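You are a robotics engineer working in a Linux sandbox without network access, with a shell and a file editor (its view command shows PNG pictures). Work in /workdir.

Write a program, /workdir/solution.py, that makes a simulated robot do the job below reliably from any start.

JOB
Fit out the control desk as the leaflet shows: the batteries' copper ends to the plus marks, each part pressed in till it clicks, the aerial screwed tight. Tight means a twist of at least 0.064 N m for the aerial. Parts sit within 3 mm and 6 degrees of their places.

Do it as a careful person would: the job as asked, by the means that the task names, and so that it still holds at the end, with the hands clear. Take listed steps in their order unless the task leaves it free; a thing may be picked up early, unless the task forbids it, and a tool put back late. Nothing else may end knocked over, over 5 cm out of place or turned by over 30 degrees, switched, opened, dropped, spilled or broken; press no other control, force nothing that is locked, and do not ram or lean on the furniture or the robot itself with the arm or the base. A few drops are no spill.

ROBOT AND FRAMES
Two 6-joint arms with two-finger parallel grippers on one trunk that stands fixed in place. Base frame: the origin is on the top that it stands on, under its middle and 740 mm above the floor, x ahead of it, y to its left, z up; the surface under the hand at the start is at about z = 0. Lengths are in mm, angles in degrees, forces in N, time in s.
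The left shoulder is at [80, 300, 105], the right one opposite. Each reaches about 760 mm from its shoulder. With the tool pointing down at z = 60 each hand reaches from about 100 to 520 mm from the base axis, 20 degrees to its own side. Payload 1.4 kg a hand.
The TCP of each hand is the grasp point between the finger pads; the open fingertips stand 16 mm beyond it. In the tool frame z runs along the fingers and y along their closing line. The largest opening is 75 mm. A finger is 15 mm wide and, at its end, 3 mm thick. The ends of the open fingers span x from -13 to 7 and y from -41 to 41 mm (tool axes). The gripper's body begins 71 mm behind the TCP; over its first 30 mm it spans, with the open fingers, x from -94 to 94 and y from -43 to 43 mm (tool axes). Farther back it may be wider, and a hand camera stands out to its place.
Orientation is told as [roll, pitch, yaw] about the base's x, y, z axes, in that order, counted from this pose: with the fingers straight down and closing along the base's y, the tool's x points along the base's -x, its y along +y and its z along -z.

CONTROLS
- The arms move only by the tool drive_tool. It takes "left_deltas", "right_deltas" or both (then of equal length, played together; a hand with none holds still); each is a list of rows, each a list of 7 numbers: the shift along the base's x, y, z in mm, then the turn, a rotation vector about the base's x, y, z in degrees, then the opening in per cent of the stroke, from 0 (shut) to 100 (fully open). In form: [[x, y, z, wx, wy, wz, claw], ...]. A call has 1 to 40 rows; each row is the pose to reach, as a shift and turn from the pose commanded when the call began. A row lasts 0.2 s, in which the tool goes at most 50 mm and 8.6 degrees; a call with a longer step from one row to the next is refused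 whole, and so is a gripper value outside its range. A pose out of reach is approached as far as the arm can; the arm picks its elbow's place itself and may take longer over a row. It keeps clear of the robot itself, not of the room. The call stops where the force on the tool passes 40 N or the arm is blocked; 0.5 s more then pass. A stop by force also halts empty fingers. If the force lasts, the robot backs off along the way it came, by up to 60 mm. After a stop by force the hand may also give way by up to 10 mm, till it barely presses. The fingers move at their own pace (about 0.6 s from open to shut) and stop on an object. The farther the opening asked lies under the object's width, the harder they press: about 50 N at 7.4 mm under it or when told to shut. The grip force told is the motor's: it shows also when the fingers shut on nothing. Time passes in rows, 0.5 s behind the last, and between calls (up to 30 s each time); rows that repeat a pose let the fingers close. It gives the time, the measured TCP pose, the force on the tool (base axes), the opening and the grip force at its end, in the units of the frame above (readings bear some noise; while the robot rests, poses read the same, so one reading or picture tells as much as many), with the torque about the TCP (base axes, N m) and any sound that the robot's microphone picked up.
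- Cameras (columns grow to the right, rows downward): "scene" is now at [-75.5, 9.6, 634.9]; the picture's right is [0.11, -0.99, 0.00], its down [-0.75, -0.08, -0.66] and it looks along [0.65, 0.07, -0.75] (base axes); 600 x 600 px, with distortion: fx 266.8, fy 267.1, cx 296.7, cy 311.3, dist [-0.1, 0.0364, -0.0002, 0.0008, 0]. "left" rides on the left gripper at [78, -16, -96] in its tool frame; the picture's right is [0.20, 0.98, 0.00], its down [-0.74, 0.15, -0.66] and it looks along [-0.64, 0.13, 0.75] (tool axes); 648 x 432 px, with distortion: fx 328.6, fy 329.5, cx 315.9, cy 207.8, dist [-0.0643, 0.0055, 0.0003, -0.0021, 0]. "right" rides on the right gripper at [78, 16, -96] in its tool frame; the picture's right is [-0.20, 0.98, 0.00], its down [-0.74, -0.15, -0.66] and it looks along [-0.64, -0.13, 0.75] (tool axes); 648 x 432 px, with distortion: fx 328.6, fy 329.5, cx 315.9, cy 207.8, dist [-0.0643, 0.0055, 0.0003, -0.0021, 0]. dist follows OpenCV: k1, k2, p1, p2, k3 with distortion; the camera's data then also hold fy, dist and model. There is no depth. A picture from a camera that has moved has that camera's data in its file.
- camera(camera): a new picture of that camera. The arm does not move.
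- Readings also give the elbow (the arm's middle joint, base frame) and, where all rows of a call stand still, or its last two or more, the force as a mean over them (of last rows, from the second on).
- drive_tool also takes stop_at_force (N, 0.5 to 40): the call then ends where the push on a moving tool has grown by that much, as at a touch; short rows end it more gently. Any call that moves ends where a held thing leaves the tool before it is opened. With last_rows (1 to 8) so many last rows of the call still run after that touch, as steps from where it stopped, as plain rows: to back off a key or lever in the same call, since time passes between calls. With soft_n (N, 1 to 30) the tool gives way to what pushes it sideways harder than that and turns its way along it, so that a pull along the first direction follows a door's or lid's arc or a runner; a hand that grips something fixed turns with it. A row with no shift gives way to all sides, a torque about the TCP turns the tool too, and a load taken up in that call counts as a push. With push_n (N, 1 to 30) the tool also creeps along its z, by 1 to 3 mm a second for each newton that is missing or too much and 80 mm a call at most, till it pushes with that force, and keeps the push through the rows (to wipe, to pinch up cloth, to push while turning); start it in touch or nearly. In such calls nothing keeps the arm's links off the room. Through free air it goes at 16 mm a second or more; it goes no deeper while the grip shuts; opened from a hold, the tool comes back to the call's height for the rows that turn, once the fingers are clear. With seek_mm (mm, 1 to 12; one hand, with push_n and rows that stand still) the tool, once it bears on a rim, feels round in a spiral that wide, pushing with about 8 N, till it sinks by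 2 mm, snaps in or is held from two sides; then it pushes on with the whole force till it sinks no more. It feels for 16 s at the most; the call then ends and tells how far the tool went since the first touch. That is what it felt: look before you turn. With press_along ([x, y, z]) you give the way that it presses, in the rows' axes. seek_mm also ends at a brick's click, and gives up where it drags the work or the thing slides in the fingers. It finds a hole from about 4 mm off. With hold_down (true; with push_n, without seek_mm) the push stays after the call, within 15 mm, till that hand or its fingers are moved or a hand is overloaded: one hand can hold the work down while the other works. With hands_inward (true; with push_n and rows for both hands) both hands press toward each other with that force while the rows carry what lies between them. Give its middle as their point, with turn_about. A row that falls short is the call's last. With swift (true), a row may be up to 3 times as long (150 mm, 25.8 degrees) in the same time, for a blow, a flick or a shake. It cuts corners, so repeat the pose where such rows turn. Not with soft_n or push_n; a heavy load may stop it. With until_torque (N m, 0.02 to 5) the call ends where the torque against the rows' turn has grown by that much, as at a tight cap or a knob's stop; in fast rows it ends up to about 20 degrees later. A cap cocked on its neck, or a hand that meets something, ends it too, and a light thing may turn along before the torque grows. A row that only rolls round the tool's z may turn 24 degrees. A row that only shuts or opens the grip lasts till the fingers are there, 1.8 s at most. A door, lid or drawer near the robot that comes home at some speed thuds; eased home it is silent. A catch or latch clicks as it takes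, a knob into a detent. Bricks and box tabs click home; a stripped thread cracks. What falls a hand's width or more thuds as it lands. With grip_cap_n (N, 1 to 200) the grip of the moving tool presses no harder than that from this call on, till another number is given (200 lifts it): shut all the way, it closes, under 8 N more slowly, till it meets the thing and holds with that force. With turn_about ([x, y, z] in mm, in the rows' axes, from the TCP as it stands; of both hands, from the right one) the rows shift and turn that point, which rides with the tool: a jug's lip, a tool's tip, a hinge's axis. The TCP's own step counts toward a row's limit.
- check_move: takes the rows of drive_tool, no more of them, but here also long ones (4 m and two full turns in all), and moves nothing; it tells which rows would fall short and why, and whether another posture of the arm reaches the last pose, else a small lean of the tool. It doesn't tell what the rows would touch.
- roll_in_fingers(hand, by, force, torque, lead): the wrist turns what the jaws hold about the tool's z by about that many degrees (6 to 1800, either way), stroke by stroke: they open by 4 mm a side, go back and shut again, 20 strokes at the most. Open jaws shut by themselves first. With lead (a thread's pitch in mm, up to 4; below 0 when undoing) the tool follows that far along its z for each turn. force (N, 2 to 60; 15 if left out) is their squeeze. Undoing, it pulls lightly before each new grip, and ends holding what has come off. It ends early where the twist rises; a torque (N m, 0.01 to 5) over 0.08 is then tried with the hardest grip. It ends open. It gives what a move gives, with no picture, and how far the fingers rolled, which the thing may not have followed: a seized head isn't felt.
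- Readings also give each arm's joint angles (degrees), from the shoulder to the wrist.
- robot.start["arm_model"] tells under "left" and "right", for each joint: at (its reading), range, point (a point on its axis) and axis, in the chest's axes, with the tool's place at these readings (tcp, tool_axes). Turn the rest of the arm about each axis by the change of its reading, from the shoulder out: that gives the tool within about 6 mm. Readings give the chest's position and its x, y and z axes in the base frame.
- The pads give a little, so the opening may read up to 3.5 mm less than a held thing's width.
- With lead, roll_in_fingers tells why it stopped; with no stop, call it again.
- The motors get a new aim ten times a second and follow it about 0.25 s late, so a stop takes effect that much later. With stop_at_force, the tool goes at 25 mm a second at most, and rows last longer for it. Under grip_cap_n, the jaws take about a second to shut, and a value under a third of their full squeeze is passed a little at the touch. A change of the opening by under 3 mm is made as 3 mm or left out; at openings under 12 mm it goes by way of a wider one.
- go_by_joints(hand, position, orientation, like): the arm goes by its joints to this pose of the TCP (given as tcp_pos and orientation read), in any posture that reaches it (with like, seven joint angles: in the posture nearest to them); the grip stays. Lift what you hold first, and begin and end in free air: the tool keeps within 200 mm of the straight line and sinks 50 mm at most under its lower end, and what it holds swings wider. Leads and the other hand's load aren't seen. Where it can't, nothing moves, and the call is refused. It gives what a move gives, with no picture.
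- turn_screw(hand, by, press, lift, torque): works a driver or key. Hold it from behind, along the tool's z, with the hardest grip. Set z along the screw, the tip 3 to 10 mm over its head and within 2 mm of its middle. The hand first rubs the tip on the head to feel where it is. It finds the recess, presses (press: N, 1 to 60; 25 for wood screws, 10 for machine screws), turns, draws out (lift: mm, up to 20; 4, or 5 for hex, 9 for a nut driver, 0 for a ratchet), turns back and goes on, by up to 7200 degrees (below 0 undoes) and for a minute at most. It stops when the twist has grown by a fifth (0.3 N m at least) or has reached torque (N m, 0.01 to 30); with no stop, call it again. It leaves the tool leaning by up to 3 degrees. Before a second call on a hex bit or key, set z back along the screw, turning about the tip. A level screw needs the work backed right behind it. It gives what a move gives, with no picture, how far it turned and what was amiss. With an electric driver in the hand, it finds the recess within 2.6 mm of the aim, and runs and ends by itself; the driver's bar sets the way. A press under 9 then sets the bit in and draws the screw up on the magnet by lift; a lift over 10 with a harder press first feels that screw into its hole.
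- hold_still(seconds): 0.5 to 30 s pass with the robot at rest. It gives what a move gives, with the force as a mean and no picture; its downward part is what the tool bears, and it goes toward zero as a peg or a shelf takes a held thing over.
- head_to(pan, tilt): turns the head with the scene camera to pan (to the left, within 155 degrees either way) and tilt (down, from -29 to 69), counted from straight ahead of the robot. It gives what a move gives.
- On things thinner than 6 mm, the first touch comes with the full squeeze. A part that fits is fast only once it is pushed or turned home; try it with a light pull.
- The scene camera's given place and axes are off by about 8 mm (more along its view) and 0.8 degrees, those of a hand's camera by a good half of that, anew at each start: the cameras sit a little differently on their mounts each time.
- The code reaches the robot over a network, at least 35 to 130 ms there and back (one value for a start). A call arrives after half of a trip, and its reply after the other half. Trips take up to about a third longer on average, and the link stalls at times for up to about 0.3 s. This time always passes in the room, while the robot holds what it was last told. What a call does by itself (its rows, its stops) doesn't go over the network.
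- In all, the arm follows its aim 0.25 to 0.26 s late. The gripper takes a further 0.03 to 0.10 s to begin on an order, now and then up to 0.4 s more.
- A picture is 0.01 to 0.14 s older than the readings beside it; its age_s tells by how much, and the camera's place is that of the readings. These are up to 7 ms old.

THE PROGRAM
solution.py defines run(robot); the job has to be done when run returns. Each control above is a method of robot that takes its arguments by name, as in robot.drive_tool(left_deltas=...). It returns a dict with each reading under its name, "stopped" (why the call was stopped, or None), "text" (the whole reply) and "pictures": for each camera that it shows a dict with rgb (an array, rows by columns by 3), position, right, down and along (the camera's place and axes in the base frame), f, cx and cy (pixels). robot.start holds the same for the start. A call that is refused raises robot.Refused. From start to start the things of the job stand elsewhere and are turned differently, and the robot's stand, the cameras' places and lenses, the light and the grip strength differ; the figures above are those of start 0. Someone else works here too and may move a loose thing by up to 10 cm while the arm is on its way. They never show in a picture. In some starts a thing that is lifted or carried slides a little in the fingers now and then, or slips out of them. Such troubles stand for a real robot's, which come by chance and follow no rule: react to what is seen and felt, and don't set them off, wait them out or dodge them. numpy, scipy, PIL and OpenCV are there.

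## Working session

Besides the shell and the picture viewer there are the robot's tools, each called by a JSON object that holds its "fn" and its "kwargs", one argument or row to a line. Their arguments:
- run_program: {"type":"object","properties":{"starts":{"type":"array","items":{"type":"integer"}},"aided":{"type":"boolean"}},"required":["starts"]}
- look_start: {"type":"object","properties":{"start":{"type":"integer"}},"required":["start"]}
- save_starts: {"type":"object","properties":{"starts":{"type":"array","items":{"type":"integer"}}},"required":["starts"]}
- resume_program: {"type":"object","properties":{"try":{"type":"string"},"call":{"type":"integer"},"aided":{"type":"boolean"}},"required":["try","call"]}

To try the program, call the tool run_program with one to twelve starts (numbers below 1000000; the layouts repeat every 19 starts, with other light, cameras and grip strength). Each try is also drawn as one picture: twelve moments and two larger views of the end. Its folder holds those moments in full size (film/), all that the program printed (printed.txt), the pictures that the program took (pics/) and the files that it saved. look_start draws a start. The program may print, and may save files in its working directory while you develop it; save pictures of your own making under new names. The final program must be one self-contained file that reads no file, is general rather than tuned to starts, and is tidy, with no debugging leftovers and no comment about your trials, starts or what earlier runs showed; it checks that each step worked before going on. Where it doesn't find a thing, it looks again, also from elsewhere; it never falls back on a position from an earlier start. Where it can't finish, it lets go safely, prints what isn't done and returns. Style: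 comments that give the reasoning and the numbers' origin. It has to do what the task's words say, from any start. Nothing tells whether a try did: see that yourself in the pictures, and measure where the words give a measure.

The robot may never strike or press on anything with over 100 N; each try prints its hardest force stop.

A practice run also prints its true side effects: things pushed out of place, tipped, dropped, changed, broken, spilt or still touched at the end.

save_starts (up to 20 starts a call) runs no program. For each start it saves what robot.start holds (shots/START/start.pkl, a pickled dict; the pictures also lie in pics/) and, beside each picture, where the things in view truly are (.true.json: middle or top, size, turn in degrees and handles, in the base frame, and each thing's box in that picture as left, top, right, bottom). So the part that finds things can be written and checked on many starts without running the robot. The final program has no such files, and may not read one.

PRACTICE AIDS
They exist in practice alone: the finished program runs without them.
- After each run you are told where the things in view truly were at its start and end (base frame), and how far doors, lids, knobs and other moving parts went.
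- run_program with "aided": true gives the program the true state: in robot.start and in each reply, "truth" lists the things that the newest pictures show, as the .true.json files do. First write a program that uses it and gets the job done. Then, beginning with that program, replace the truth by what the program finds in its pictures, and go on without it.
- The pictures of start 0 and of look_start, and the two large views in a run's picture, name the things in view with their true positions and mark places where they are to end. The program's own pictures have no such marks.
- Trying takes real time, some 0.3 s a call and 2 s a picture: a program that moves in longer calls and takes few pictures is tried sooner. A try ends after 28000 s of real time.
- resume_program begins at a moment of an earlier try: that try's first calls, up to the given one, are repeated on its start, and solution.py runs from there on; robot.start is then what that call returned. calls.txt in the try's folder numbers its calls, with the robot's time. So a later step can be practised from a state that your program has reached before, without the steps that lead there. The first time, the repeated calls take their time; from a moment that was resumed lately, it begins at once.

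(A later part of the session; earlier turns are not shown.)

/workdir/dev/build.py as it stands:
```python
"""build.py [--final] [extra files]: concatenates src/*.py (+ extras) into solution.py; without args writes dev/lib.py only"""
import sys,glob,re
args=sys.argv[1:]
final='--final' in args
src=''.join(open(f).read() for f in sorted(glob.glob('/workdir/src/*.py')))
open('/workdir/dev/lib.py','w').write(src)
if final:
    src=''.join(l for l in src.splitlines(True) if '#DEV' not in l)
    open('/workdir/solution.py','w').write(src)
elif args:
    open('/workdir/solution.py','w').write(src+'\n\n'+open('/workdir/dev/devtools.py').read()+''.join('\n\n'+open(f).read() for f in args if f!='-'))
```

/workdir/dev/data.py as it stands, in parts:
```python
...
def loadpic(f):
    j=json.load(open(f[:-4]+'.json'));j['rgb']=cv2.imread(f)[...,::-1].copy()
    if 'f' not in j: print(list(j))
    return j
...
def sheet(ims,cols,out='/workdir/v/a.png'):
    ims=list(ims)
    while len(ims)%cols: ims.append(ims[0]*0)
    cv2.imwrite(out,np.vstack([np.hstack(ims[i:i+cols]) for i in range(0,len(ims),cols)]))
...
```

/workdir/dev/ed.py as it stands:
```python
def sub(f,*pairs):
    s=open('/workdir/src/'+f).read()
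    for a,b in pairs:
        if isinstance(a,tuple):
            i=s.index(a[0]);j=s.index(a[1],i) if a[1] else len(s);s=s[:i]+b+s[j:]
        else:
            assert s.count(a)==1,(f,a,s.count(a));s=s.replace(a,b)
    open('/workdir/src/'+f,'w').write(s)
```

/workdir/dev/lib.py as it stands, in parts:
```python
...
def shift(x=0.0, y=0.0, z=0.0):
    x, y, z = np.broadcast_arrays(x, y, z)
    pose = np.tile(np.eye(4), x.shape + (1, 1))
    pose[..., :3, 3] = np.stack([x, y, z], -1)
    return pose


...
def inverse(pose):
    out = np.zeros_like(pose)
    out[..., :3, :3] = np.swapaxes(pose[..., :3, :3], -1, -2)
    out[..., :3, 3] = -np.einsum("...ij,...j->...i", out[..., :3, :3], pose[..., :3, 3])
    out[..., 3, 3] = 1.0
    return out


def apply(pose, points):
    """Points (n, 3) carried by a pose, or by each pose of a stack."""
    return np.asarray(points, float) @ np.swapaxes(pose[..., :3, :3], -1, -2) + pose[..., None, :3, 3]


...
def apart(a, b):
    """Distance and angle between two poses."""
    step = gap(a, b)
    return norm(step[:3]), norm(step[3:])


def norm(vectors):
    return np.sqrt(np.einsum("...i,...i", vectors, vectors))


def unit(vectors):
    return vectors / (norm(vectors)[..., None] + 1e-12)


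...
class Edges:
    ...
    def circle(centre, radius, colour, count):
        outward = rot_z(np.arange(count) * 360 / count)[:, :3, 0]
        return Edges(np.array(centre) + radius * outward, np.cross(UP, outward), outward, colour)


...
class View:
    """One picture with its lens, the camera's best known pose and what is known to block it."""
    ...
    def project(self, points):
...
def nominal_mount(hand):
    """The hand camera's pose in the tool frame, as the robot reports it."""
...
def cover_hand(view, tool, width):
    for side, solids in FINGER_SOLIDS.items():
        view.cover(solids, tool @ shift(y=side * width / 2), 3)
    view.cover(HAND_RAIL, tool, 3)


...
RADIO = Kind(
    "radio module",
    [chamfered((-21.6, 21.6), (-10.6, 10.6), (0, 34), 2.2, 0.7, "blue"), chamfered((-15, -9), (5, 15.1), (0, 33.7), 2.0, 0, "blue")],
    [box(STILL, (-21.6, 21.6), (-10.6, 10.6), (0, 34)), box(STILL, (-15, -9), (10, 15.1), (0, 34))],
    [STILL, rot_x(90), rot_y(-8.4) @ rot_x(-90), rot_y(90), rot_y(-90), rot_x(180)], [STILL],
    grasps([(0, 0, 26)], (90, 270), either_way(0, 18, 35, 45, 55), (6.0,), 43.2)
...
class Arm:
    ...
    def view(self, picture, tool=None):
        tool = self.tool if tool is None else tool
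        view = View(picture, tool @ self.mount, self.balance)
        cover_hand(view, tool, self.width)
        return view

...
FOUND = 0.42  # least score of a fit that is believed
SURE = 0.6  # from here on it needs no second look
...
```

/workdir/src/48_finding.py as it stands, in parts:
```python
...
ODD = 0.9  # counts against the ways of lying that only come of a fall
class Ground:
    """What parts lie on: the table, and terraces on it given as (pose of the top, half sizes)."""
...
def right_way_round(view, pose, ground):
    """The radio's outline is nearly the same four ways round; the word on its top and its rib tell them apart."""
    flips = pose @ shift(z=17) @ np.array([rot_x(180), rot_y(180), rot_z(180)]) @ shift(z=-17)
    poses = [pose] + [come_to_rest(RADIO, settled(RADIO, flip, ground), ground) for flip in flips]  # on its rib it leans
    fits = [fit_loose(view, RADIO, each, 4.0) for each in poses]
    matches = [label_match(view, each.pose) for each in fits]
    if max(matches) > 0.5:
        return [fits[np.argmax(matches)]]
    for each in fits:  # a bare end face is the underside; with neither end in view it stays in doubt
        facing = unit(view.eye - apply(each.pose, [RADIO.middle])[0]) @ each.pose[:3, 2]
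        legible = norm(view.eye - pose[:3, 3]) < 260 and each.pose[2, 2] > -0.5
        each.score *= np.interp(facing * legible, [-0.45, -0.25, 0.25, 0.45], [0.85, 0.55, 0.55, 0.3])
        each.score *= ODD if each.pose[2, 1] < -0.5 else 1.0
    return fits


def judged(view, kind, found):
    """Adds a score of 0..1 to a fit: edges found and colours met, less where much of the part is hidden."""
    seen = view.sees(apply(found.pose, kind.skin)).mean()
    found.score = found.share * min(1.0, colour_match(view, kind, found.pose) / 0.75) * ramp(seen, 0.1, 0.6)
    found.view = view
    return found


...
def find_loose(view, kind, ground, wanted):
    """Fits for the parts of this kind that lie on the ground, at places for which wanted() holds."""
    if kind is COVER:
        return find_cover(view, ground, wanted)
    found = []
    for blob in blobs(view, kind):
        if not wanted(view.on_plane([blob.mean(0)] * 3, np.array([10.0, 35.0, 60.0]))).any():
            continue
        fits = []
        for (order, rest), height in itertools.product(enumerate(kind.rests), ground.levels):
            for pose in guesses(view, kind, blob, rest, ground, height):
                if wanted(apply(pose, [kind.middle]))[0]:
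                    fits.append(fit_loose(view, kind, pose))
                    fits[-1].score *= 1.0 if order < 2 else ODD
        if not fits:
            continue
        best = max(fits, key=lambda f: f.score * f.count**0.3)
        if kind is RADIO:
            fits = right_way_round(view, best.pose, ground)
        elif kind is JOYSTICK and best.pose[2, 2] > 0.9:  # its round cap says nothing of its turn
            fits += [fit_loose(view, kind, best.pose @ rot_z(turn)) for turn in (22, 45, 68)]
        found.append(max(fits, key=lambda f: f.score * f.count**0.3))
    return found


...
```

```bash
cd /workdir; grep -E "PLAN|SETBACK|cover|hover" runs/024_start109/dev.txt | cut -c1-150 | sed -n 1,60p; grep -n -B3 -A3 "stopped" runs/024_start92/dev.txt runs/024_start96/dev.txt | cut -c22-260 | head -40
```

```text
    found battery cover [454.5 -46.4  18.3] up [-0.1  0.2  1. ] 0.64 []
PLAN battery [297.2 148.5  15.9] left 0 6.47 False
   hover battery [295.6 150.4  15.9] moved [2.5 0.1] cost 4.03 score 0.94 rise -0.66
PLAN battery [133.3  97.3  15.8] right 5 8.19 False
SETBACK the robot won't bring its arm that way
PLAN battery [133.3  97.3  15.8] right 0 9.95 False
   hover battery [132.9  96.1  15.8] moved [1.3 1. ] cost 7.73 score 0.99 rise 4.08
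PLAN battery [350.8 147.7  16. ] left 0 31.33 False
   hover battery [349.1 145.7  16. ] moved [2.6 0.2] cost 28.36 score 0.99 rise -1.19
SETBACK stopped in row 5 (left hand): the held thing left the tool; the commanded pose is now the measured one
SETBACK the battery has slipped out of the fingers
PLAN battery [374.5  95.8  15.8] left 2 28.47 False
   hover battery [373.5  96.6  15.9] moved [1.3 0.2] cost 19.14 score 1.0 rise 0.03
SETBACK the battery has slipped out of the fingers
PLAN battery [364.   93.5  15.8] left 0 39.2 False
   hover battery [364.9  95.3  15.9] moved [2.1 0.3] cost 4.15 score 0.98 rise -0.48
PLAN battery [140.5 208.6  15.9] left 17 106.21 True
   hover battery [142.4 208.3  15.8] moved [1.8 1.1] cost 6.68 score 0.97 rise -0.18
SETBACK the fingers missed the battery
PLAN battery [142.4 208.3  15.8] left 15 107.71 True
SETBACK the battery isn't as it was last seen
PLAN battery [225.5 211.7  16. ] right 0 44.89 False
   hover battery [229.7 214.9  16.1] moved [4.7 8. ] cost 73.45 score 0.88 rise 2.4
SETBACK no battery cover is found that can be taken
SETBACK no battery cover is found that can be taken
    found battery cover [287.2 -74.5  56.8] up [-0.  0.  1.] 0.46 []
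    doubt battery cover [287.2 -74.5  62.8] 0.05 0.1
SETBACK no battery cover is found that can be taken
SETBACK no battery cover is found that can be taken
    found battery cover [442.4  97.   27.9] up [0.2 0.1 1. ] 0.53 []
    found battery cover [206.3  18.9  66.9] up [0. 0. 1.] 0.48 []
    doubt battery cover [442.4  97.   29.8] 0.01 0.1
SETBACK no battery cover is found that can be taken
    found battery cover [ 376.1 -359.5   16.5] up [0. 0. 1.] 0.96 []
PLAN battery cover [ 376.1 -359.5   22.5] right 0 3.11 False
   hover battery cover [ 376.9 -361.6   24.5] moved [2.9 2.2] cost 0.9 score 0.96 rise -4.78
PLAN radio module [ 226.7 -328.3   22.1] right 20 103.09 True
   hover radio module [ 216.9 -323.9   22.4] moved [10.5  1.8] cost 7.04 score 0.95 rise -3.06
PLAN radio module [371.1 -39.1  22. ] left 5 37.68 False
   hover radio module [371.7 -38.7  21.9] moved [1.  0.8] cost 30.96 score 0.95 rise -1.22
PLAN trim knob [ 160.9 -240.9   18.6] right 0 7.14 False
   hover trim knob [ 163.  -241.7   18.6] moved [2.2 0.4] cost 0.42 score 0.78 rise -0.87
PLAN arming plug [ 170.7 -313.    27. ] right 0 10.78 False
   hover arming plug [ 162.3 -307.4   27. ] moved [10.   8.9] cost 18.11 score 0.65 rise 0.29
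PLAN joystick module [ 406.1 -120.9   25. ] right 16 153.04 True
   hover joystick module [ 406.  -121.1   25.2] moved [0.2 0.8] cost 4.18 score 0.97 rise -2.13
PLAN joystick module [371.1 -35.5  24.6] left 5 91.4 True
   hover joystick module [369.6 -39.7  25.9] moved [4.8 3.2] cost 12.35 score 0.74 rise -5.04
PLAN joystick module [368.  165.5  38.4] left 0 6.18 False
   hover joystick module [368.5 165.5  37.3] moved [ 1.4 16.9] cost 2.04 score 0.6 rise -2.4
PLAN joystick module [ 247.4 -227.7   24.7] right 14 143.22 True
   hover joystick module [ 250.6 -230.4   24.8] moved [4.1 0.7] cost 0.37 score 0.96 rise -1.66
PLAN joystick module [ 278.5 -313.5   24.7] right 5 83.76 True
   hover joystick module [ 276.5 -309.3   25.4] moved [4.8 3.6] cost 8.19 score 0.88 rise -6.0
PLAN joystick module [ 351.2 -238.8   37.2] right 0 6.16 False
   hover joystick module [ 353.3 -241.6   37.4] moved [3.5 1. ] cost 1.33 score 0.71 rise -2.93
PLAN aerial [297.5 224.4  55.2] left 0 2.07 False
   hover aerial [296.6 221.4  55.2] moved [3.2 2.1] cost 0.45 score 0.98 rise -0.66
txt-529-  #344 drive l 4r [-8.5  2.9 -9.2  0.7  2.2  0.   0. ] t 484.7 [342.5 201.6  79.1] [  0.8 -11.1 -18.5] [-0.4  0.6 20.9] 16.4
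txt-530-  #345 drive l 4r [-8.8  3.  -8.7  0.7  2.2  0.   0. ] t 486.2 [340.1 202.5  74.8] [  0.8 -10.9 -18.5] [ 0.1 -0.1 25.8] 16.4
txt-531-  #346 drive l 4r [ -9.7   3.3 -11.9   0.7   2.1   0.    0. ] t 487.6 [339.2 202.7  74.4] [  0.9 -11.4 -18.5] [-1.1  1.2 31.7] 16.4
txt:532:  #347 drive l 4r [-9.5  3.2 -7.7  0.7  2.2  0.   0. ] t 488.9 [344.3 202.2  80.9] [  0.9 -13.6 -18.3] [-1.1  1.3  0.4] 16.4 !! stops so far: 1, the hardest at 42 N stopped in row 4 (left hand): the force on the tool passed its lim
txt-533-  #348 drive l 4r [ 0.3 -3.5  0.   0.5  3.1 -0.2  0. ] t 490.3 [345.9 200.   76.9] [  0.9 -10.4 -18.6] [ 0.4  1.  -0.5] 16.4 !! stops so far: 1, the hardest at 42 N
txt-534-  #349 pic 72 left
txt-535-   desk [-0.1 -1.  -1.3  0.1  0.2 -0.2] 0.99 93.45

txt-941-  #625 drive l 1r [-1.4  1.8 -0.3  0.2  0.5  0.7 32. ] t 870.0 [189.4 122.   90.3] [ 3.8  2.4 27.5] [-2.1  0.5 -1. ] 23.8 !! stops so far: 1, the hardest at 42 N
txt-942-    ease miss [ 0.6 -0.9 -0.3 -0.2  0.  -0.1]
txt-943-  #626 drive l 1r [0. 0. 0. 0. 0. 0. 0.] grip_cap_n=36.0 t 871.4 [189.6 121.5  90.2] [ 3.6  2.4 27.7] [-0.7  0.   0.3] 12.6 !! stops so far: 1, the hardest at 42 N
txt:944:  #627 drive l 21r [   6.2    3.5   -4.2  -10.3    7.3 -159.7    0. ] until_torque=0.08 t 878.6 [195.  125.4  89.9] [ -3.4   1.5 -98.7] [ 0.3  0.8 -0.6] 12.6 !! stops so far: 1, the hardest at 42 N stopped in row 17 (left hand): th
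txt-945-   stroke 125.97 954.32 M [ 60. 270.  50.] F [ 0.3  0.8 -0.6] w 12.6 []
txt-946-  #628 drive l 1r [ 0.  0.  0.  0.  0.  0. 32.] grip_cap_n=200 t 879.6 [195.  125.4  89.9] [ -3.4   1.5 -98.8] [ 0.7  0.3 -1.2] 23.6 !! stops so far: 1, the hardest at 42 N
txt-947-  #629 drive l 17r [ -7.   -1.5   0.8   7.8  -4.  125.7  32. ] t 883.6 [189.2 121.6  90.4] [ 3.5  2.6 27.1] [ 1.2 -0.5  0.6] 23.6 !! stops so far: 1, the hardest at 42 N

txt-950-  #631 drive l 1r [ 0.3 -0.7 -0.9  0.2  0.   0.2 32. ] t 884.6 [189.  121.6  91.2] [ 3.4  2.5 27.5] [0.2 0.  0.5] 23.6 !! stops so far: 1, the hardest at 42 N
txt-951-    ease miss [ 0.5 -0.7 -1.7  0.3  0.1 -0.2]
txt-952-  #632 drive l 1r [0. 0. 0. 0. 0. 0. 0.] grip_cap_n=36.0 t 885.8 [188.9 121.3  91. ] [ 3.5  2.5 27.5] [0.  0.3 0.3] 12.6 !! stops so far: 1, the hardest at 42 N
txt:953:  #633 drive l 21r [   6.3    3.4   -4.2   -9.7    7.4 -159.8    0. ] until_torque=0.08 t 886.7 [189.3 121.3  91.1] [ 3.   2.8 25.3] [ 0.7 -0.8  0.2] 12.6 !! stops so far: 1, the hardest at 42 N stopped in row 2 (left hand): the to
txt-954-   stroke 2.18 1080.29 M [ -30.   20. -100.] F [ 0.7 -0.8  0.2] w 12.6 []
txt-955-  #634 drive l 1r [ 0.  0.  0.  0.  0.  0. 32.] grip_cap_n=200 t 887.7 [189.3 121.4  91. ] [ 3.   2.8 25.2] [-0.6  0.3  0. ] 23.6 !! stops so far: 1, the hardest at 42 N
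txt-956-  #635 drive l 1r [-1.   1.9 -1.3  0.7  0.1  2.  32. ] t 888.5 [188.8 122.2  89.7] [ 3.5  2.5 27.5] [-0.4 -0.6  0.5] 23.6 !! stops so far: 1, the hardest at 42 N

txt-959-  #637 drive l 1r [ 0.4 -0.8 -0.1  0.2  0.2 -0.2 32. ] t 889.5 [188.4 121.9  89.3] [ 3.8  2.4 27.2] [-0.6  1.  -0.5] 23.6 !! stops so far: 1, the hardest at 42 N
txt-960-    ease miss [ 0.8 -0.4  0.2 -0.1  0.2  0.1]
txt-961-  #638 drive l 1r [0. 0. 0. 0. 0. 0. 0.] grip_cap_n=36.0 t 890.6 [189.3 121.6  89.7] [ 3.7  2.5 27.4] [ 1.2 -1.3  0.7] 12.6 !! stops so far: 1, the hardest at 42 N
txt:962:  #639 drive l 21r [   6.2    3.5   -4.2  -10.1    7.4 -159.2    0. ] until_torque=0.08 t 891.8 [189.8 121.7  89.9] [ 2.9  3.2 19.3] [ 0.8 -0.7  0.6] 12.8 !! stops so far: 1, the hardest at 42 N stopped in row 3 (left hand): the to
txt-963-   stroke 8.06 1082.47 M [-30.  70. -30.] F [ 0.8 -0.7  0.6] w 12.8 []
txt-964-  #640 drive l 1r [ 0.  0.  0.  0.  0.  0. 32.] grip_cap_n=200 t 892.8 [189.7 121.5  89.9] [ 2.9  3.1 19.5] [ 0.  -1.2  1.2] 23.8 !! stops so far: 1, the hardest at 42 N
txt-965-  #641 drive l 2r [-1.2  0.7 -0.2  1.  -0.2  8.  32. ] t 893.7 [188.5 120.1  88.9] [ 3.6  2.5 27.4] [ 2.6 -1.   0.7] 23.8 !! stops so far: 1, the hardest at 42 N

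txt-968-  #643 drive l 1r [ 0.1  1.   0.8  0.1  0.  -0.4 32. ] t 894.8 [188.3 120.9  88.9] [ 3.6  2.5 27.5] [ 0.7 -0.7  0.7] 23.8 !! stops so far: 1, the hardest at 42 N
txt-969-    ease miss [ 0.2  0.2  0.7  0.1  0.  -0.5]
txt-970-  #644 drive l 1r [0. 0. 0. 0. 0. 0. 0.] grip_cap_n=36.0 t 895.9 [188.4 121.1  88.6] [ 3.5  2.6 27.5] [ 1.3 -1.   1. ] 12.8 !! stops so far: 1, the hardest at 42 N
txt:971:  #645 drive l 21r [   6.3    3.4   -4.2   -9.8    7.5 -159.4    0. ] until_torque=0.08 t 897.0 [188.9 121.6  88.6] [ 2.9  2.8 20.9] [-0.5  1.2  0.2] 12.8 !! stops so far: 1, the hardest at 42 N stopped in row 3 (left hand): the to
txt-972-   stroke 6.57 1090.53 M [-130.   80. -130.] F [-0.5  1.2  0.2] w 12.8 []
txt-973-  #646 drive l 1r [ 0.  0.  0.  0.  0.  0. 32.] grip_cap_n=200 t 898.0 [188.8 121.3  88.6] [ 2.8  2.7 20.7] [ 0.2 -0.1  0.7] 23.8 !! stops so far: 1, the hardest at 42 N
txt-974-  #647 drive l 2r [-0.2  1.9  1.9  0.9  0.   6.1 32. ] t 899.0 [187.7 122.5  89.7] [ 3.4  2.5 26.7] [-1.2  1.8 -1. ] 23.8 !! stops so far: 1, the hardest at 42 N
```

```bash
cd /workdir; grep -B4 -A2 "passed its" runs/024_start96/dev.txt | cut -c1-200; grep -E "PLAN arm|touch|chance|aim|pressed|SETBACK|load" runs/024_start102/dev.txt | awk '/PLAN arm/{p=1} /PLAN joy/{p=0} p' | cut -c1-120 | head -75
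```

```text
  #554 drive l 4r [ -8.2  11.7 -15.1   3.9   1.7  -0.1   0. ] t 754.5 [285.2 160.4  65.3] [ 1.6 11.5 86.1] [ 0.4 -1.8  9.2] 30.4
  #555 drive l 4r [-10.4  14.  -17.9   4.5   1.9  -0.3   0. ] t 755.9 [284.2 161.4  61.4] [ 1.5 11.4 86.2] [ 1.  -1.7 14.7] 30.4
  #556 drive l 4r [ -9.7  12.6 -13.8   3.9   1.7  -0.4   0. ] t 757.3 [282.8 161.8  59.3] [ 1.6 11.2 86.2] [ 3.6 -2.4 24.9] 30.4
  #557 drive l 4r [-10.   12.8 -10.8   3.9   1.7  -0.6   0. ] t 758.7 [281.3 162.6  56.6] [ 1.6 11.1 86.4] [ 3.3 -1.4 28.6] 30.2
  #558 drive l 4r [-10.4  13.1 -10.    3.8   1.7  -0.7   0. ] t 760.2 [284.8 157.4  63.5] [ 0.4 13.1 86.4] [-0.6  2.2  4.7] 30.4 !! stops so far: 1, the hardest at 40 N stopped in row 4 (left hand): t
  #559 drive l 4r [ 1.2 -2.5 -0.  -0.   0.7 -0.9  0. ] t 761.6 [285.3 157.6  63.3] [ 1.4 12.6 86.2] [-0.4  2.   4.4] 30.4 !! stops so far: 1, the hardest at 40 N
  #560 pic 107 left
PLAN arming plug [ 251.3 -127.7   17.9] right 18 168.92 True
   load [-0.1 -0.9  0.4  0.1 -0.1  3.1] support 0.73 w 16.3 moved
   load [ 0.1 -0.  -0.1  0.   0.2  0. ] support 0.71 w 16.3 moved
PLAN arming plug [ 408.4 -112.6   17.9] right 7 56.32 False
   load [ 2.  -1.9  1.4  1.4 -1.2 -2.2] support 0.85 w 16.7 moved
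   load [ 0.1 -0.1 -0.1  0.1 -0.1 -0.1] support 0.81 w 16.7 moved
   aim [-0.  0.  0.]
   load [ 0.  -0.1  0.1  0.2  0.6 -0.3] support 0.86 w 16.7 
   load [ 0.   0.  -0.   0.  -0.4 -0. ] support 0.82 w 16.7 moved
   touch [ 2.1 -0.2 10.9  0.5 -0.8 -0.5] of 13 z 84.23
   chance 0.15
   aim [ 0.4  0.1 -1.5]
   load [0. 0. 0. 0. 0. 0.] support 0.86 w 16.7 
   load [0. 0. 0. 0. 0. 0.] support 0.84 w 16.7 
   touch [-0.1  2.4 12.7  1.  -0.4  0.2] of 13 z 86.07
   chance 0.0
   aim [ 0.3  0.  -0.9]
   load [-0.3  0.   0.3  0.  -0.2 -0.1] support 0.93 w 16.7 moved
   load [ 0.2  0.  -0.1  0.   0.1 -0. ] support 0.8 w 16.7 moved
   touch [-2.3 -1.3 12.7  0.5  0.3  0.8] of 13 z 86.37
   chance 0.0
   aim [ 0.3  0.  -0.7]
   load [-0.1  0.   0.1  0.  -0.1 -0. ] support 0.85 w 16.7 
   load [0. 0. 0. 0. 0. 0.] support 0.85 w 16.7 
   touch [-1.1  0.8 12.7  0.1  0.2 -0. ] of 13 z 86.5
   chance 0.0
   aim [ 0.5 -0.1 -0.6]
   load [-0.1  0.   0.   0.   0.  -0. ] support 0.87 w 16.7 moved
   load [ 0.5  0.1 -0.3  0.   1.  -0. ] support 0.77 w 16.7 moved
   touch [-3.1 -0.3 12.7  0.1  1.4  0.9] of 13 z 86.3
   chance 0.0
   aim [ 0.5 -0.1 -0.6]
   load [-0.3  0.   0.2 -0.  -1.   0. ] support 0.92 w 16.7 moved
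   load [-0.   0.   0.1  0.   0.  -0. ] support 0.84 w 16.7 moved
   touch [ 0.3  1.6 12.7  0.3 -0.2  0.4] of 13 z 86.17
   chance 0.0
   aim [ 0.4 -0.4 -0.5]
   load [0. 0. 0. 0. 0. 0.] support 0.86 w 16.7 
   load [0. 0. 0. 0. 0. 0.] support 0.84 w 16.7 
   touch [-3.3 -0.8 12.8  0.5  0.1  0.9] of 13 z 86.1
   chance 0.0
SETBACK the arming plug doesn't go into its socket
   load [-0.   0.   0.1 -0.  -0.   0. ] support 0.92 w 16.7 moved
PLAN arming plug [ 411.3 -114.9   17.9] right 7 80.64 False
   load [-0.5 -0.3 -0.1  0.2 -0.6 -0.3] support 0.86 w 16.7 moved
   load [-0.   0.1 -0.1  0.  -0.6 -0. ] support 0.68 w 16.7 moved
   aim [-0.  0. -0.]
   load [-0.4  0.   0.4  0.  -1.3 -0. ] support 0.76 w 16.7 moved
   load [ 0.1 -0.   0.1 -0.   1.   0. ] support 0.81 w 16.7 moved
   touch [-0.3  2.7 10.1 -1.3 -0.9  0.3] of 13 z 81.36
   chance 0.42
   load [-0.9  0.1 -0.9  0.   0.2 -0.2] support 0.88 w 30.4 moved
   load [-0.   0.  -0.1  0.  -0.2 -0. ] support 0.86 w 30.4 
   load [ 0.1  0.2 -1.  -0.5 -0.3 -0.2] support 0.79 w 30.0 moved
   load [0. 0. 0. 0. 0. 0.] support 0.8 w 30.0 
   aim [-0. -0.  0.]
   load [-0.   0.1  0.  -0.1 -0.1  0.1] support 0.7 w 30.0 moved
   load [0. 0. 0. 0. 0. 0.] support 0.74 w 30.0 
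   touch [-0.2 -0.2  7.9 -0.2 -0.5 -0.1] of 14 z 75.23
   chance 0.96
   load [ 0.4  0.2  0.8  0.2 -0.9 -0.2] support 0.86 w 30.4 moved
   load [0. 0. 0. 0. 0. 0.] support 0.78 w 30.4 
   load [-2.5  0.2 -3.4 -0.2 -2.8 -0.4] support 0.82 w 30.4 moved
   load [0. 0. 0. 0. 0. 0.] support 0.83 w 30.4 
SETBACK the robot won't bring its arm that way
   load [ 1.  -0.  -2.   1.   1.2  0.8] support 0.72 w 30.4 moved
   load [0. 0. 0. 0. 0. 0.] support 0.69 w 30.4 
   aim [-0.  0.  0.]
   load [0. 0. 0. 0. 0. 0.] support 0.67 w 30.4 
   load [0. 0. 0. 0. 0. 0.] support 0.67 w 30.4 
   touch [ 0.1 -0.3  9.3 -0.7  0.4  0.2] of 14 z 74.92
   chance 0.92
   load [ 1.7 -0.9  1.5  1.5  2.   0.1] support 0.77 w 12.5 moved
   load [0. 0. 0. 0. 0. 0.] support 0.78 w 12.5 
   aim [ 2.4 -2.6  0. ]
```

```bash
cd /workdir/dev; cat > /tmp/e.py <<'E'
from ed import sub
sub('48_finding.py',
 (('    if max(matches) > 0.5:\n        return [fits', 'def judged'),
 '''    if max(matches) > 0.5:
        return fits[np.argmax(matches)]
    distance = norm(view.eye - pose[:3, 3])
    for each in fits:  # from close by, a top that faces the camera would have shown its word
        facing = unit(view.eye - apply(each.pose, [RADIO.middle])[0]) @ each.pose[:3, 2]
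        each.score *= np.interp(facing * (distance < 260), [0.25, 0.45], [1, 0.55]) * (ODD if each.pose[2, 1:3].min() < -0.5 else 1)
    second, best = sorted(fits, key=weight)[-2:]
    best.score *= 0.85 if weight(second) < 0.85 * weight(best) and distance < 340 and best.pose[2, 2] > -0.5 else 0.6
    return best


def weight(found):
    """Of fits that are about as good, the one that explains more edges is the likelier."""
    return found.score * found.count**0.3


'''),
 ("""        best = max(fits, key=lambda f: f.score * f.count**0.3)
        if kind is RADIO:
            fits = right_way_round(view, best.pose, ground)
""","""        best = max(fits, key=weight)
        if kind is RADIO:
            fits = [right_way_round(view, best.pose, ground)]
"""),
 ("found.append(max(fits, key=lambda f: f.score * f.count**0.3))","found.append(max(fits, key=weight))"))
E
PYTHONPATH=.:$PYTHONPATH python3 /tmp/e.py && python3 build.py; cat > t86.py <<'E'
from data import *
import collections
G=Ground((shift(z=9),(2000,2000)));G.levels=[9.0];C=collections.Counter()
for run,n,f,pose,bal,hand,w,true,hover in pickle.load(open('radioviews.pkl','rb')):
    v=View(loadpic(f),pose,bal);cover_hand(v,v.pose@inverse(nominal_mount(hand)),w)
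    F=find_loose(v,RADIO,G,lambda p:norm(p-true[:3,3])<70)
    if not F: C['none']+=1;continue
    b=max(F,key=weight);ok=apart(b.pose,true)[1]<20
    C['L' if true[2,2]<.5 else 'U',bool(ok),'sure' if b.score>SURE else 'found' if b.score>FOUND else 'weak']+=1
    if not ok and b.score>FOUND: print(run,n,int(norm(v.eye-true[:3,3])),round(b.score,2),b.pose[2,:3])
print(C)
E
python3 t86.py; python3 - <<'E'
from data import *
# where is the table's near edge?
ims=[]
for s in (0,3,9,13,14,16):
    v=View(loadpic(f'/workdir/shots/{s}/pics/000_scene.png'));im=v.picture['rgb'][...,::-1].copy()
    for x,c in((0,(0,255,0)),(-50,(0,255,255)),(-100,(0,0,255))):
        for p in v.project(np.c_[np.full(41,x),np.linspace(-600,600,41),np.zeros(41)]): cv2.circle(im,tuple(int(a) for a in p),1,c,-1)
    ims.append(im[330:600])
sheet(ims,2)
E
```

```text
020_start61 1 378 0.47 [ 0.1 -1.   0. ]
021_start85 10 317 0.57 [ 0.2 -1.  -0. ]
Counter({('L', True, 'sure'): 65, ('U', True, 'sure'): 36, ('U', True, 'found'): 13, ('L', True, 'found'): 8, ('L', False, 'weak'): 6, ('L', True, 'weak'): 4, ('L', False, 'found'): 2, ('U', True, 'weak'): 1, ('U', False, 'weak'): 1})
```

View /workdir/v/a.png

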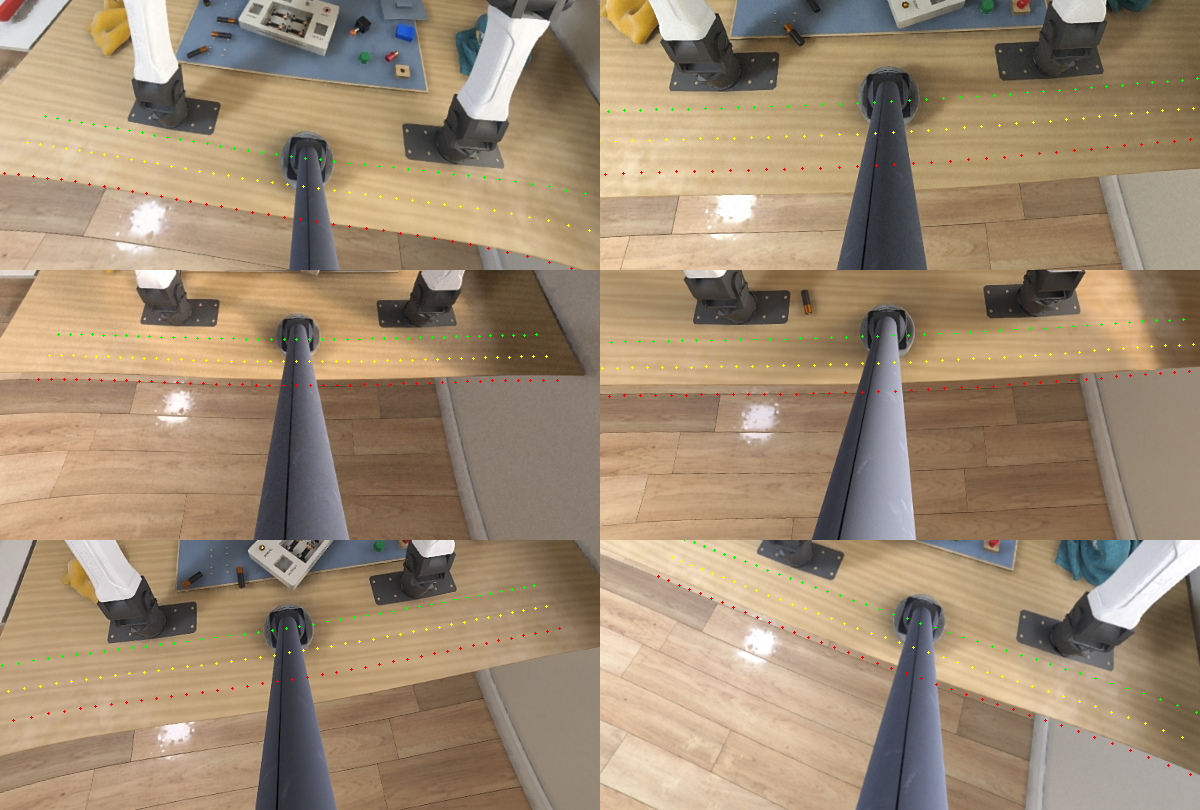

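```bash
cd /workdir; ls; ls src; wc -l src/*; cat src/46_room.py src/60_bench.py
```

```text
dev
pics
runs
shots
solution.py
src
start0
v
10_geometry.py
20_shapes.py
25_colours.py
30_vision.py
40_hand.py
45_desk.py
46_room.py
47_parts.py
48_finding.py
50_space.py
55_arm.py
60_bench.py
65_planning.py
70_surveying.py
75_handling.py
78_fitting.py
79_screwing.py
80_job.py
   176 src/10_geometry.py
   155 src/20_shapes.py
    33 src/25_colours.py
   211 src/30_vision.py
    71 src/40_hand.py
   159 src/45_desk.py
    45 src/46_room.py
   151 src/47_parts.py
   306 src/48_finding.py
    83 src/50_space.py
   200 src/55_arm.py
   174 src/60_bench.py
   211 src/65_planning.py
   156 src/70_surveying.py
   170 src/75_handling.py
   217 src/78_fitting.py
    88 src/79_screwing.py
    98 src/80_job.py
  2704 total


# ---------------------------------------------------------------------------
# What stands round the desk: the board with its holders, and the leaflet.
# Both frames have x away from the robot.
# ---------------------------------------------------------------------------

BOARD_HALF = (150.0, 310.0)
LEVEL = [8, 8, 2, 0.3, 0.3, 2]  # how far a fit may move a big thing that stands level
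PLUG_STAND = (-108.0, -250.0)
BOARD_SLAB = box(np.eye(4), (-150, 150), (-310, 310), (-BOARD_TOP, 0))
STAND_BLOCK = box(shift(*PLUG_STAND), (-14, 14), (-16, 16), (0, 14))
STAND_BODY = [block((-122, -94), (-266, -234), (0, 13.5), "any")]
PEGS = [drum(shift(30, 278), 3, (0, 11))]  # the aerial's, and those that keep the batteries from rolling
PEGS += [box(shift(row + side, y), (-2, 2), (-2, 2), (0, 2.5)) for row in (-111, -65, -19, 27) for side in (-8.3, 8.3) for y in (186, 224)]
ZONE_MARGIN = (150.0, 130.0)  # parts may have rolled or been moved this far off the board
BESIDE_BOARD = [box(np.eye(4), (-400, 400), y, (0, 100)) for y in ((-700, -430), (430, 700))]  # other people's things
UNSEEN = box(np.eye(4), (100, 600), (-600, 600), (0, 102))  # the standing aerial is the tallest part
LEAFLET_LEAN = rot_y(30)
LEAFLET_SHEET = box(LEAFLET_LEAN, (0, 60), (-210, 210), (0, 305))
LEAFLET_BODY = [Solid(apply(LEAFLET_LEAN, list(itertools.product((1, 20), (-210, 210), (0, 305)))), "pale", 50)]

MAT_OUTLINE = Outline(Edges.rectangle((0, 0, 0), np.array(BOARD_HALF) - 3, "mat", 8.0, 6.0))
_corners = apply(LEAFLET_LEAN, [(0, -210, 150), (0, -210, 1), (0, 210, 1), (0, 210, 150)])
LEAFLET_OUTLINE = Outline(*[Edges.line(a, b, outward, "pale", 6.0, 4.0) for a, b, outward in zip(
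    _corners, _corners[1:], ((0, -1, 0), (0, 0, -1), (0, 1, 0)))])


def board_from_above(view):
    def template(points, turn):
        beyond = (abs(apply(turn, points)[:, :2]) - BOARD_HALF).max(1)
        return np.where(beyond < 0, 1.0, -2.0 * (beyond < 30))

    pose, score = match_plan(view, view.like("mat"), shift(z=BOARD_TOP), ((-80, 680), (-560, 560)), template, np.arange(-24, 25, 3.0))
    return fit(MAT_OUTLINE, pose, [view], LEVEL, (6, 4, 3, 2)), score


def leaflet_from_above(view, board):
    """The leaflet stands behind the board: pale inside its foot and lower sides, not pale outside."""
    edges = LEAFLET_OUTLINE.outline[LEAFLET_OUTLINE.outline.points[:, 2] < 70][::2]
    x, y, yaw = grid(np.arange(0, 140, 5.0), np.arange(-280, 281, 8.0), np.arange(-16, 17, 4.0))
    poses = board @ shift(BOARD_HALF[0] + x, y, -BOARD_TOP) @ rot_z(yaw)
    pale = cv2.GaussianBlur(view.like("pale"), (0, 0), 1.0)
    inside, outside = (view.lookup(pale, view.project(apply(poses, edges.points + k * edges.outward))) for k in (-6, 8))
    return fit(LEAFLET_OUTLINE, poses[np.argmax((inside - outside).sum(1))], [view], LEVEL, (4, 3, 2))


# ---------------------------------------------------------------------------
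# What is known of the bench, kept up to date from every picture
# ---------------------------------------------------------------------------

FOUND = 0.42  # least score of a fit that is believed
SURE = 0.6  # from here on it needs no second look


class Thing:
    """A loose part. Its pose rests on the ground as that is known; in its last picture,
    which the arm's sag had placed a little wrongly, it seemed higher by rise."""

    def __init__(self, kind):
        self.kind, self.pose, self.rise = kind, STILL, 0.0
        self.score, self.view, self.range = 0.0, None, np.inf

    @property
    def place(self):
        return apply(self.pose, [self.kind.middle])[0]

    def update(self, found, ground):
        self.rise = -np.clip(ground.lift(self.kind, found.pose), -6, 6)
        self.pose, self.score, self.view = shift(z=-self.rise) @ found.pose, max(self.score, found.score), found.view
        self.range = norm(self.place - found.view.eye)


class Bench:
    def __init__(self, picture):
        view = View(picture, None, neutralising(picture["rgb"]))
        board, board_score = board_from_above(view)
        desk, desk_score = desk_from_above(view, board.pose)
        log("scene", desk, board_score, desk_score)  #DEV
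        if min(board_score, desk_score) < 0.4:
            raise Setback("the board and the desk aren't in view")
        self.board, self.leaflet = level(board.pose, BOARD_TOP), level(leaflet_from_above(view, board.pose).pose, 0.0)
        self.calibration = Calibration(desk)
        self.seats, self.things = all_seats(), []
        self.outline = DeskOutline(self.seats)
        self.plus = np.zeros(len(CRADLES))
        self.surveyed = self.desk_in_doubt = False
        self.spilled = False  # a part has been lost, so the desk's top has to be searched as well
        self.gone = []  # places near which a part has been lost
        self.failures = []  # (hand, tool pose, extra cost) of grasps and fits that went wrong
        self.mishaps = 0.0  # for each hold on the kind of part in hand, an extra cost for what has gone wrong with it
        self.leeway = 0.0  # by how much all margins have been cut, for a part that can't be taken otherwise

    @property
    def desk(self):
        return self.calibration.desk

    def move_all(self, change):
        """The calibration has shifted the frame in which everything was placed."""
        self.board, self.leaflet = level(change @ self.board, BOARD_TOP), level(change @ self.leaflet, 0.0)
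        for thing in self.things:
            thing.pose = change @ thing.pose

    def fitted(self, without=None):
        return [(seat.kind, self.desk @ seat.local) for seat in self.seats if seat.filled and seat is not without]

    def parts(self, without=None):
        """(kind, pose) of the loose and the fitted parts. without: a Thing or a Seat."""
        return [(thing.kind, thing.pose) for thing in self.things if thing is not without] + self.fitted(without)

    def ground(self):
        bay = self.desk @ shift(*BAY, COVER_TOP if self.outline.bay_covered else BAY_FLOOR)
        return Ground((self.board, BOARD_HALF), *[(self.desk, DESK_HALF), (bay, BAY_HALF)] * self.spilled)

    def floor(self):
        return [TABLE, *placed(self.board, [BOARD_SLAB, *PEGS])]

    def clutter(self, without=None):
        """All that stands on the ground, but for the desk."""
        boxes = [*CAMERA_POLE, *BASE_PLATES, *placed(self.board, [STAND_BLOCK, *BESIDE_BOARD]), *placed(self.leaflet, [LEAFLET_SHEET])]
        boxes += [each for kind, pose in self.parts(without) for each in placed(pose, kind.bulk)]
        return boxes if self.surveyed else [*boxes, UNSEEN]

    def obstacles(self, without=None):
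        return [TABLE, *placed(self.board, [BOARD_SLAB]), *placed(self.desk, DESK_BULK), *self.clutter(without)]

    def blockers(self):
        return [(DESK_BODY, self.desk), (STAND_BODY, self.board), (LEAFLET_BODY, self.leaflet)]

    def in_zone(self, points):
        """Which points lie where loose parts can be: on or round the board, and not in a fitted part."""
        inside = (abs(apply(inverse(self.board), points)[:, :2]) < np.add(BOARD_HALF, ZONE_MARGIN)).all(1)
        for kind, pose in self.fitted():
            inside &= norm(points - apply(pose, [kind.middle])) > 11
        return inside

    def loose(self, kind):
        return [thing for thing in self.things if thing.kind is kind]

    def wanting(self, kind, score=0.0):
        """How many parts of this kind are neither fitted nor known this well."""
        return (sum(seat.kind is kind and not seat.filled for seat in self.seats)
                - sum(thing.score >= score for thing in self.loose(kind)))

    def doubt(self, thing):
        thing.score = min(thing.score, FOUND)

    def lose(self, thing, places):
        self.things.remove(thing)
        self.gone += places

    def mark(self, seat, filled):
        seat.filled, seat.home, seat.presses = filled, False, 0

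    def empty(self, seat):
        """The seat's part has to be looked for anew."""
        self.mark(seat, False)
        self.spilled = True
        self.gone.append((self.desk @ seat.local)[:3, 3])

    def read_marks(self, view, desk):
        self.plus += plus_evidence(view, desk)
        for seat, evidence in zip(self.seats, self.plus):
            seat.local = shift(*seat.local[:3, 3]) @ rot_z(0 if evidence > 0 else 180)

    def absorb(self, view):
        """Follows the known things in a hand's picture, and looks for the missing ones."""
        self.follow_fixtures(view)
        for thing in list(self.things):
            self.follow_thing(view, thing)
        for kind in KINDS:
            if self.wanting(kind, SURE) > 0:
                for found in find_loose(view, kind, self.ground(), lambda points: self.in_zone(points) & view.sees(points)):
                    if found.score > FOUND:
                        self.add(kind, found)

    def follow_fixtures(self, view):
        slight = [3, 3, 1, 0.1, 0.1, 0.5]
        view.blockers = self.blockers()
        board = fit(MAT_OUTLINE, self.board, [view], slight, (10, 6, 3, 2))
        view.blockers = view.blockers[:1]
        leaflet = fit(LEAFLET_OUTLINE, self.leaflet, [view], slight, (10, 6, 3, 2))
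        if board.share > 0.5 and board.count > 20:
            self.board = level(board.pose, BOARD_TOP)
        if leaflet.share > 0.5 and leaflet.count > 20:
            self.leaflet = level(leaflet.pose, 0.0)
        view.blockers = self.blockers()

    def follow_thing(self, view, thing):
        kind, skin = thing.kind, apply(thing.pose, thing.kind.skin)
        distance, shown = norm(thing.place - view.eye), view.sees(skin)
        if distance > 330 or shown.mean() < 0.4:
            return
        found = fit_again(view, kind, thing.pose)
        if found.score > FOUND:
            if distance < max(220, thing.range):
                found.score = min(found.score, thing.score)  # following a fit doesn't settle which way round it is
                thing.update(found, self.ground())
            return
        for other, pose in self.parts(thing):
            shown &= ~hidden_by(other.shape.solids, pose, skin, view.eye, 3.0)
        if shown.mean() > 0.6 and distance < 260:
            log("    doubt", kind.name, thing.place, found.score, colour_match(view, kind, thing.pose))  #DEV
            self.doubt(thing)
            if colour_match(view, kind, thing.pose) < 0.2:
                self.lose(thing, [thing.place])

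    def add(self, kind, found):
        place = apply(found.pose, [kind.middle])[0]
        # Two parts can't be in one place; a lying joystick looks a little like a battery.
        rivals = [thing for thing in self.things if norm(thing.place - place) < (22 if thing.kind is kind else 16)]
        if any(thing.score >= found.score for thing in rivals) or not self.in_zone(place[None])[0]:
            return
        log("    found", kind.name, place, "up", found.pose[2, :3], round(found.score, 2), [t.kind.name for t in rivals])  #DEV
        new = next((thing for thing in rivals if thing.kind is kind), Thing(kind))
        new.update(found, self.ground())
        self.things = [thing for thing in self.things if thing not in rivals] + [new]
        if self.wanting(kind) < 0:  # there are no spare parts, so the weakest is a false or a stale one
            self.things.remove(min(self.loose(kind), key=lambda thing: thing.score))
```

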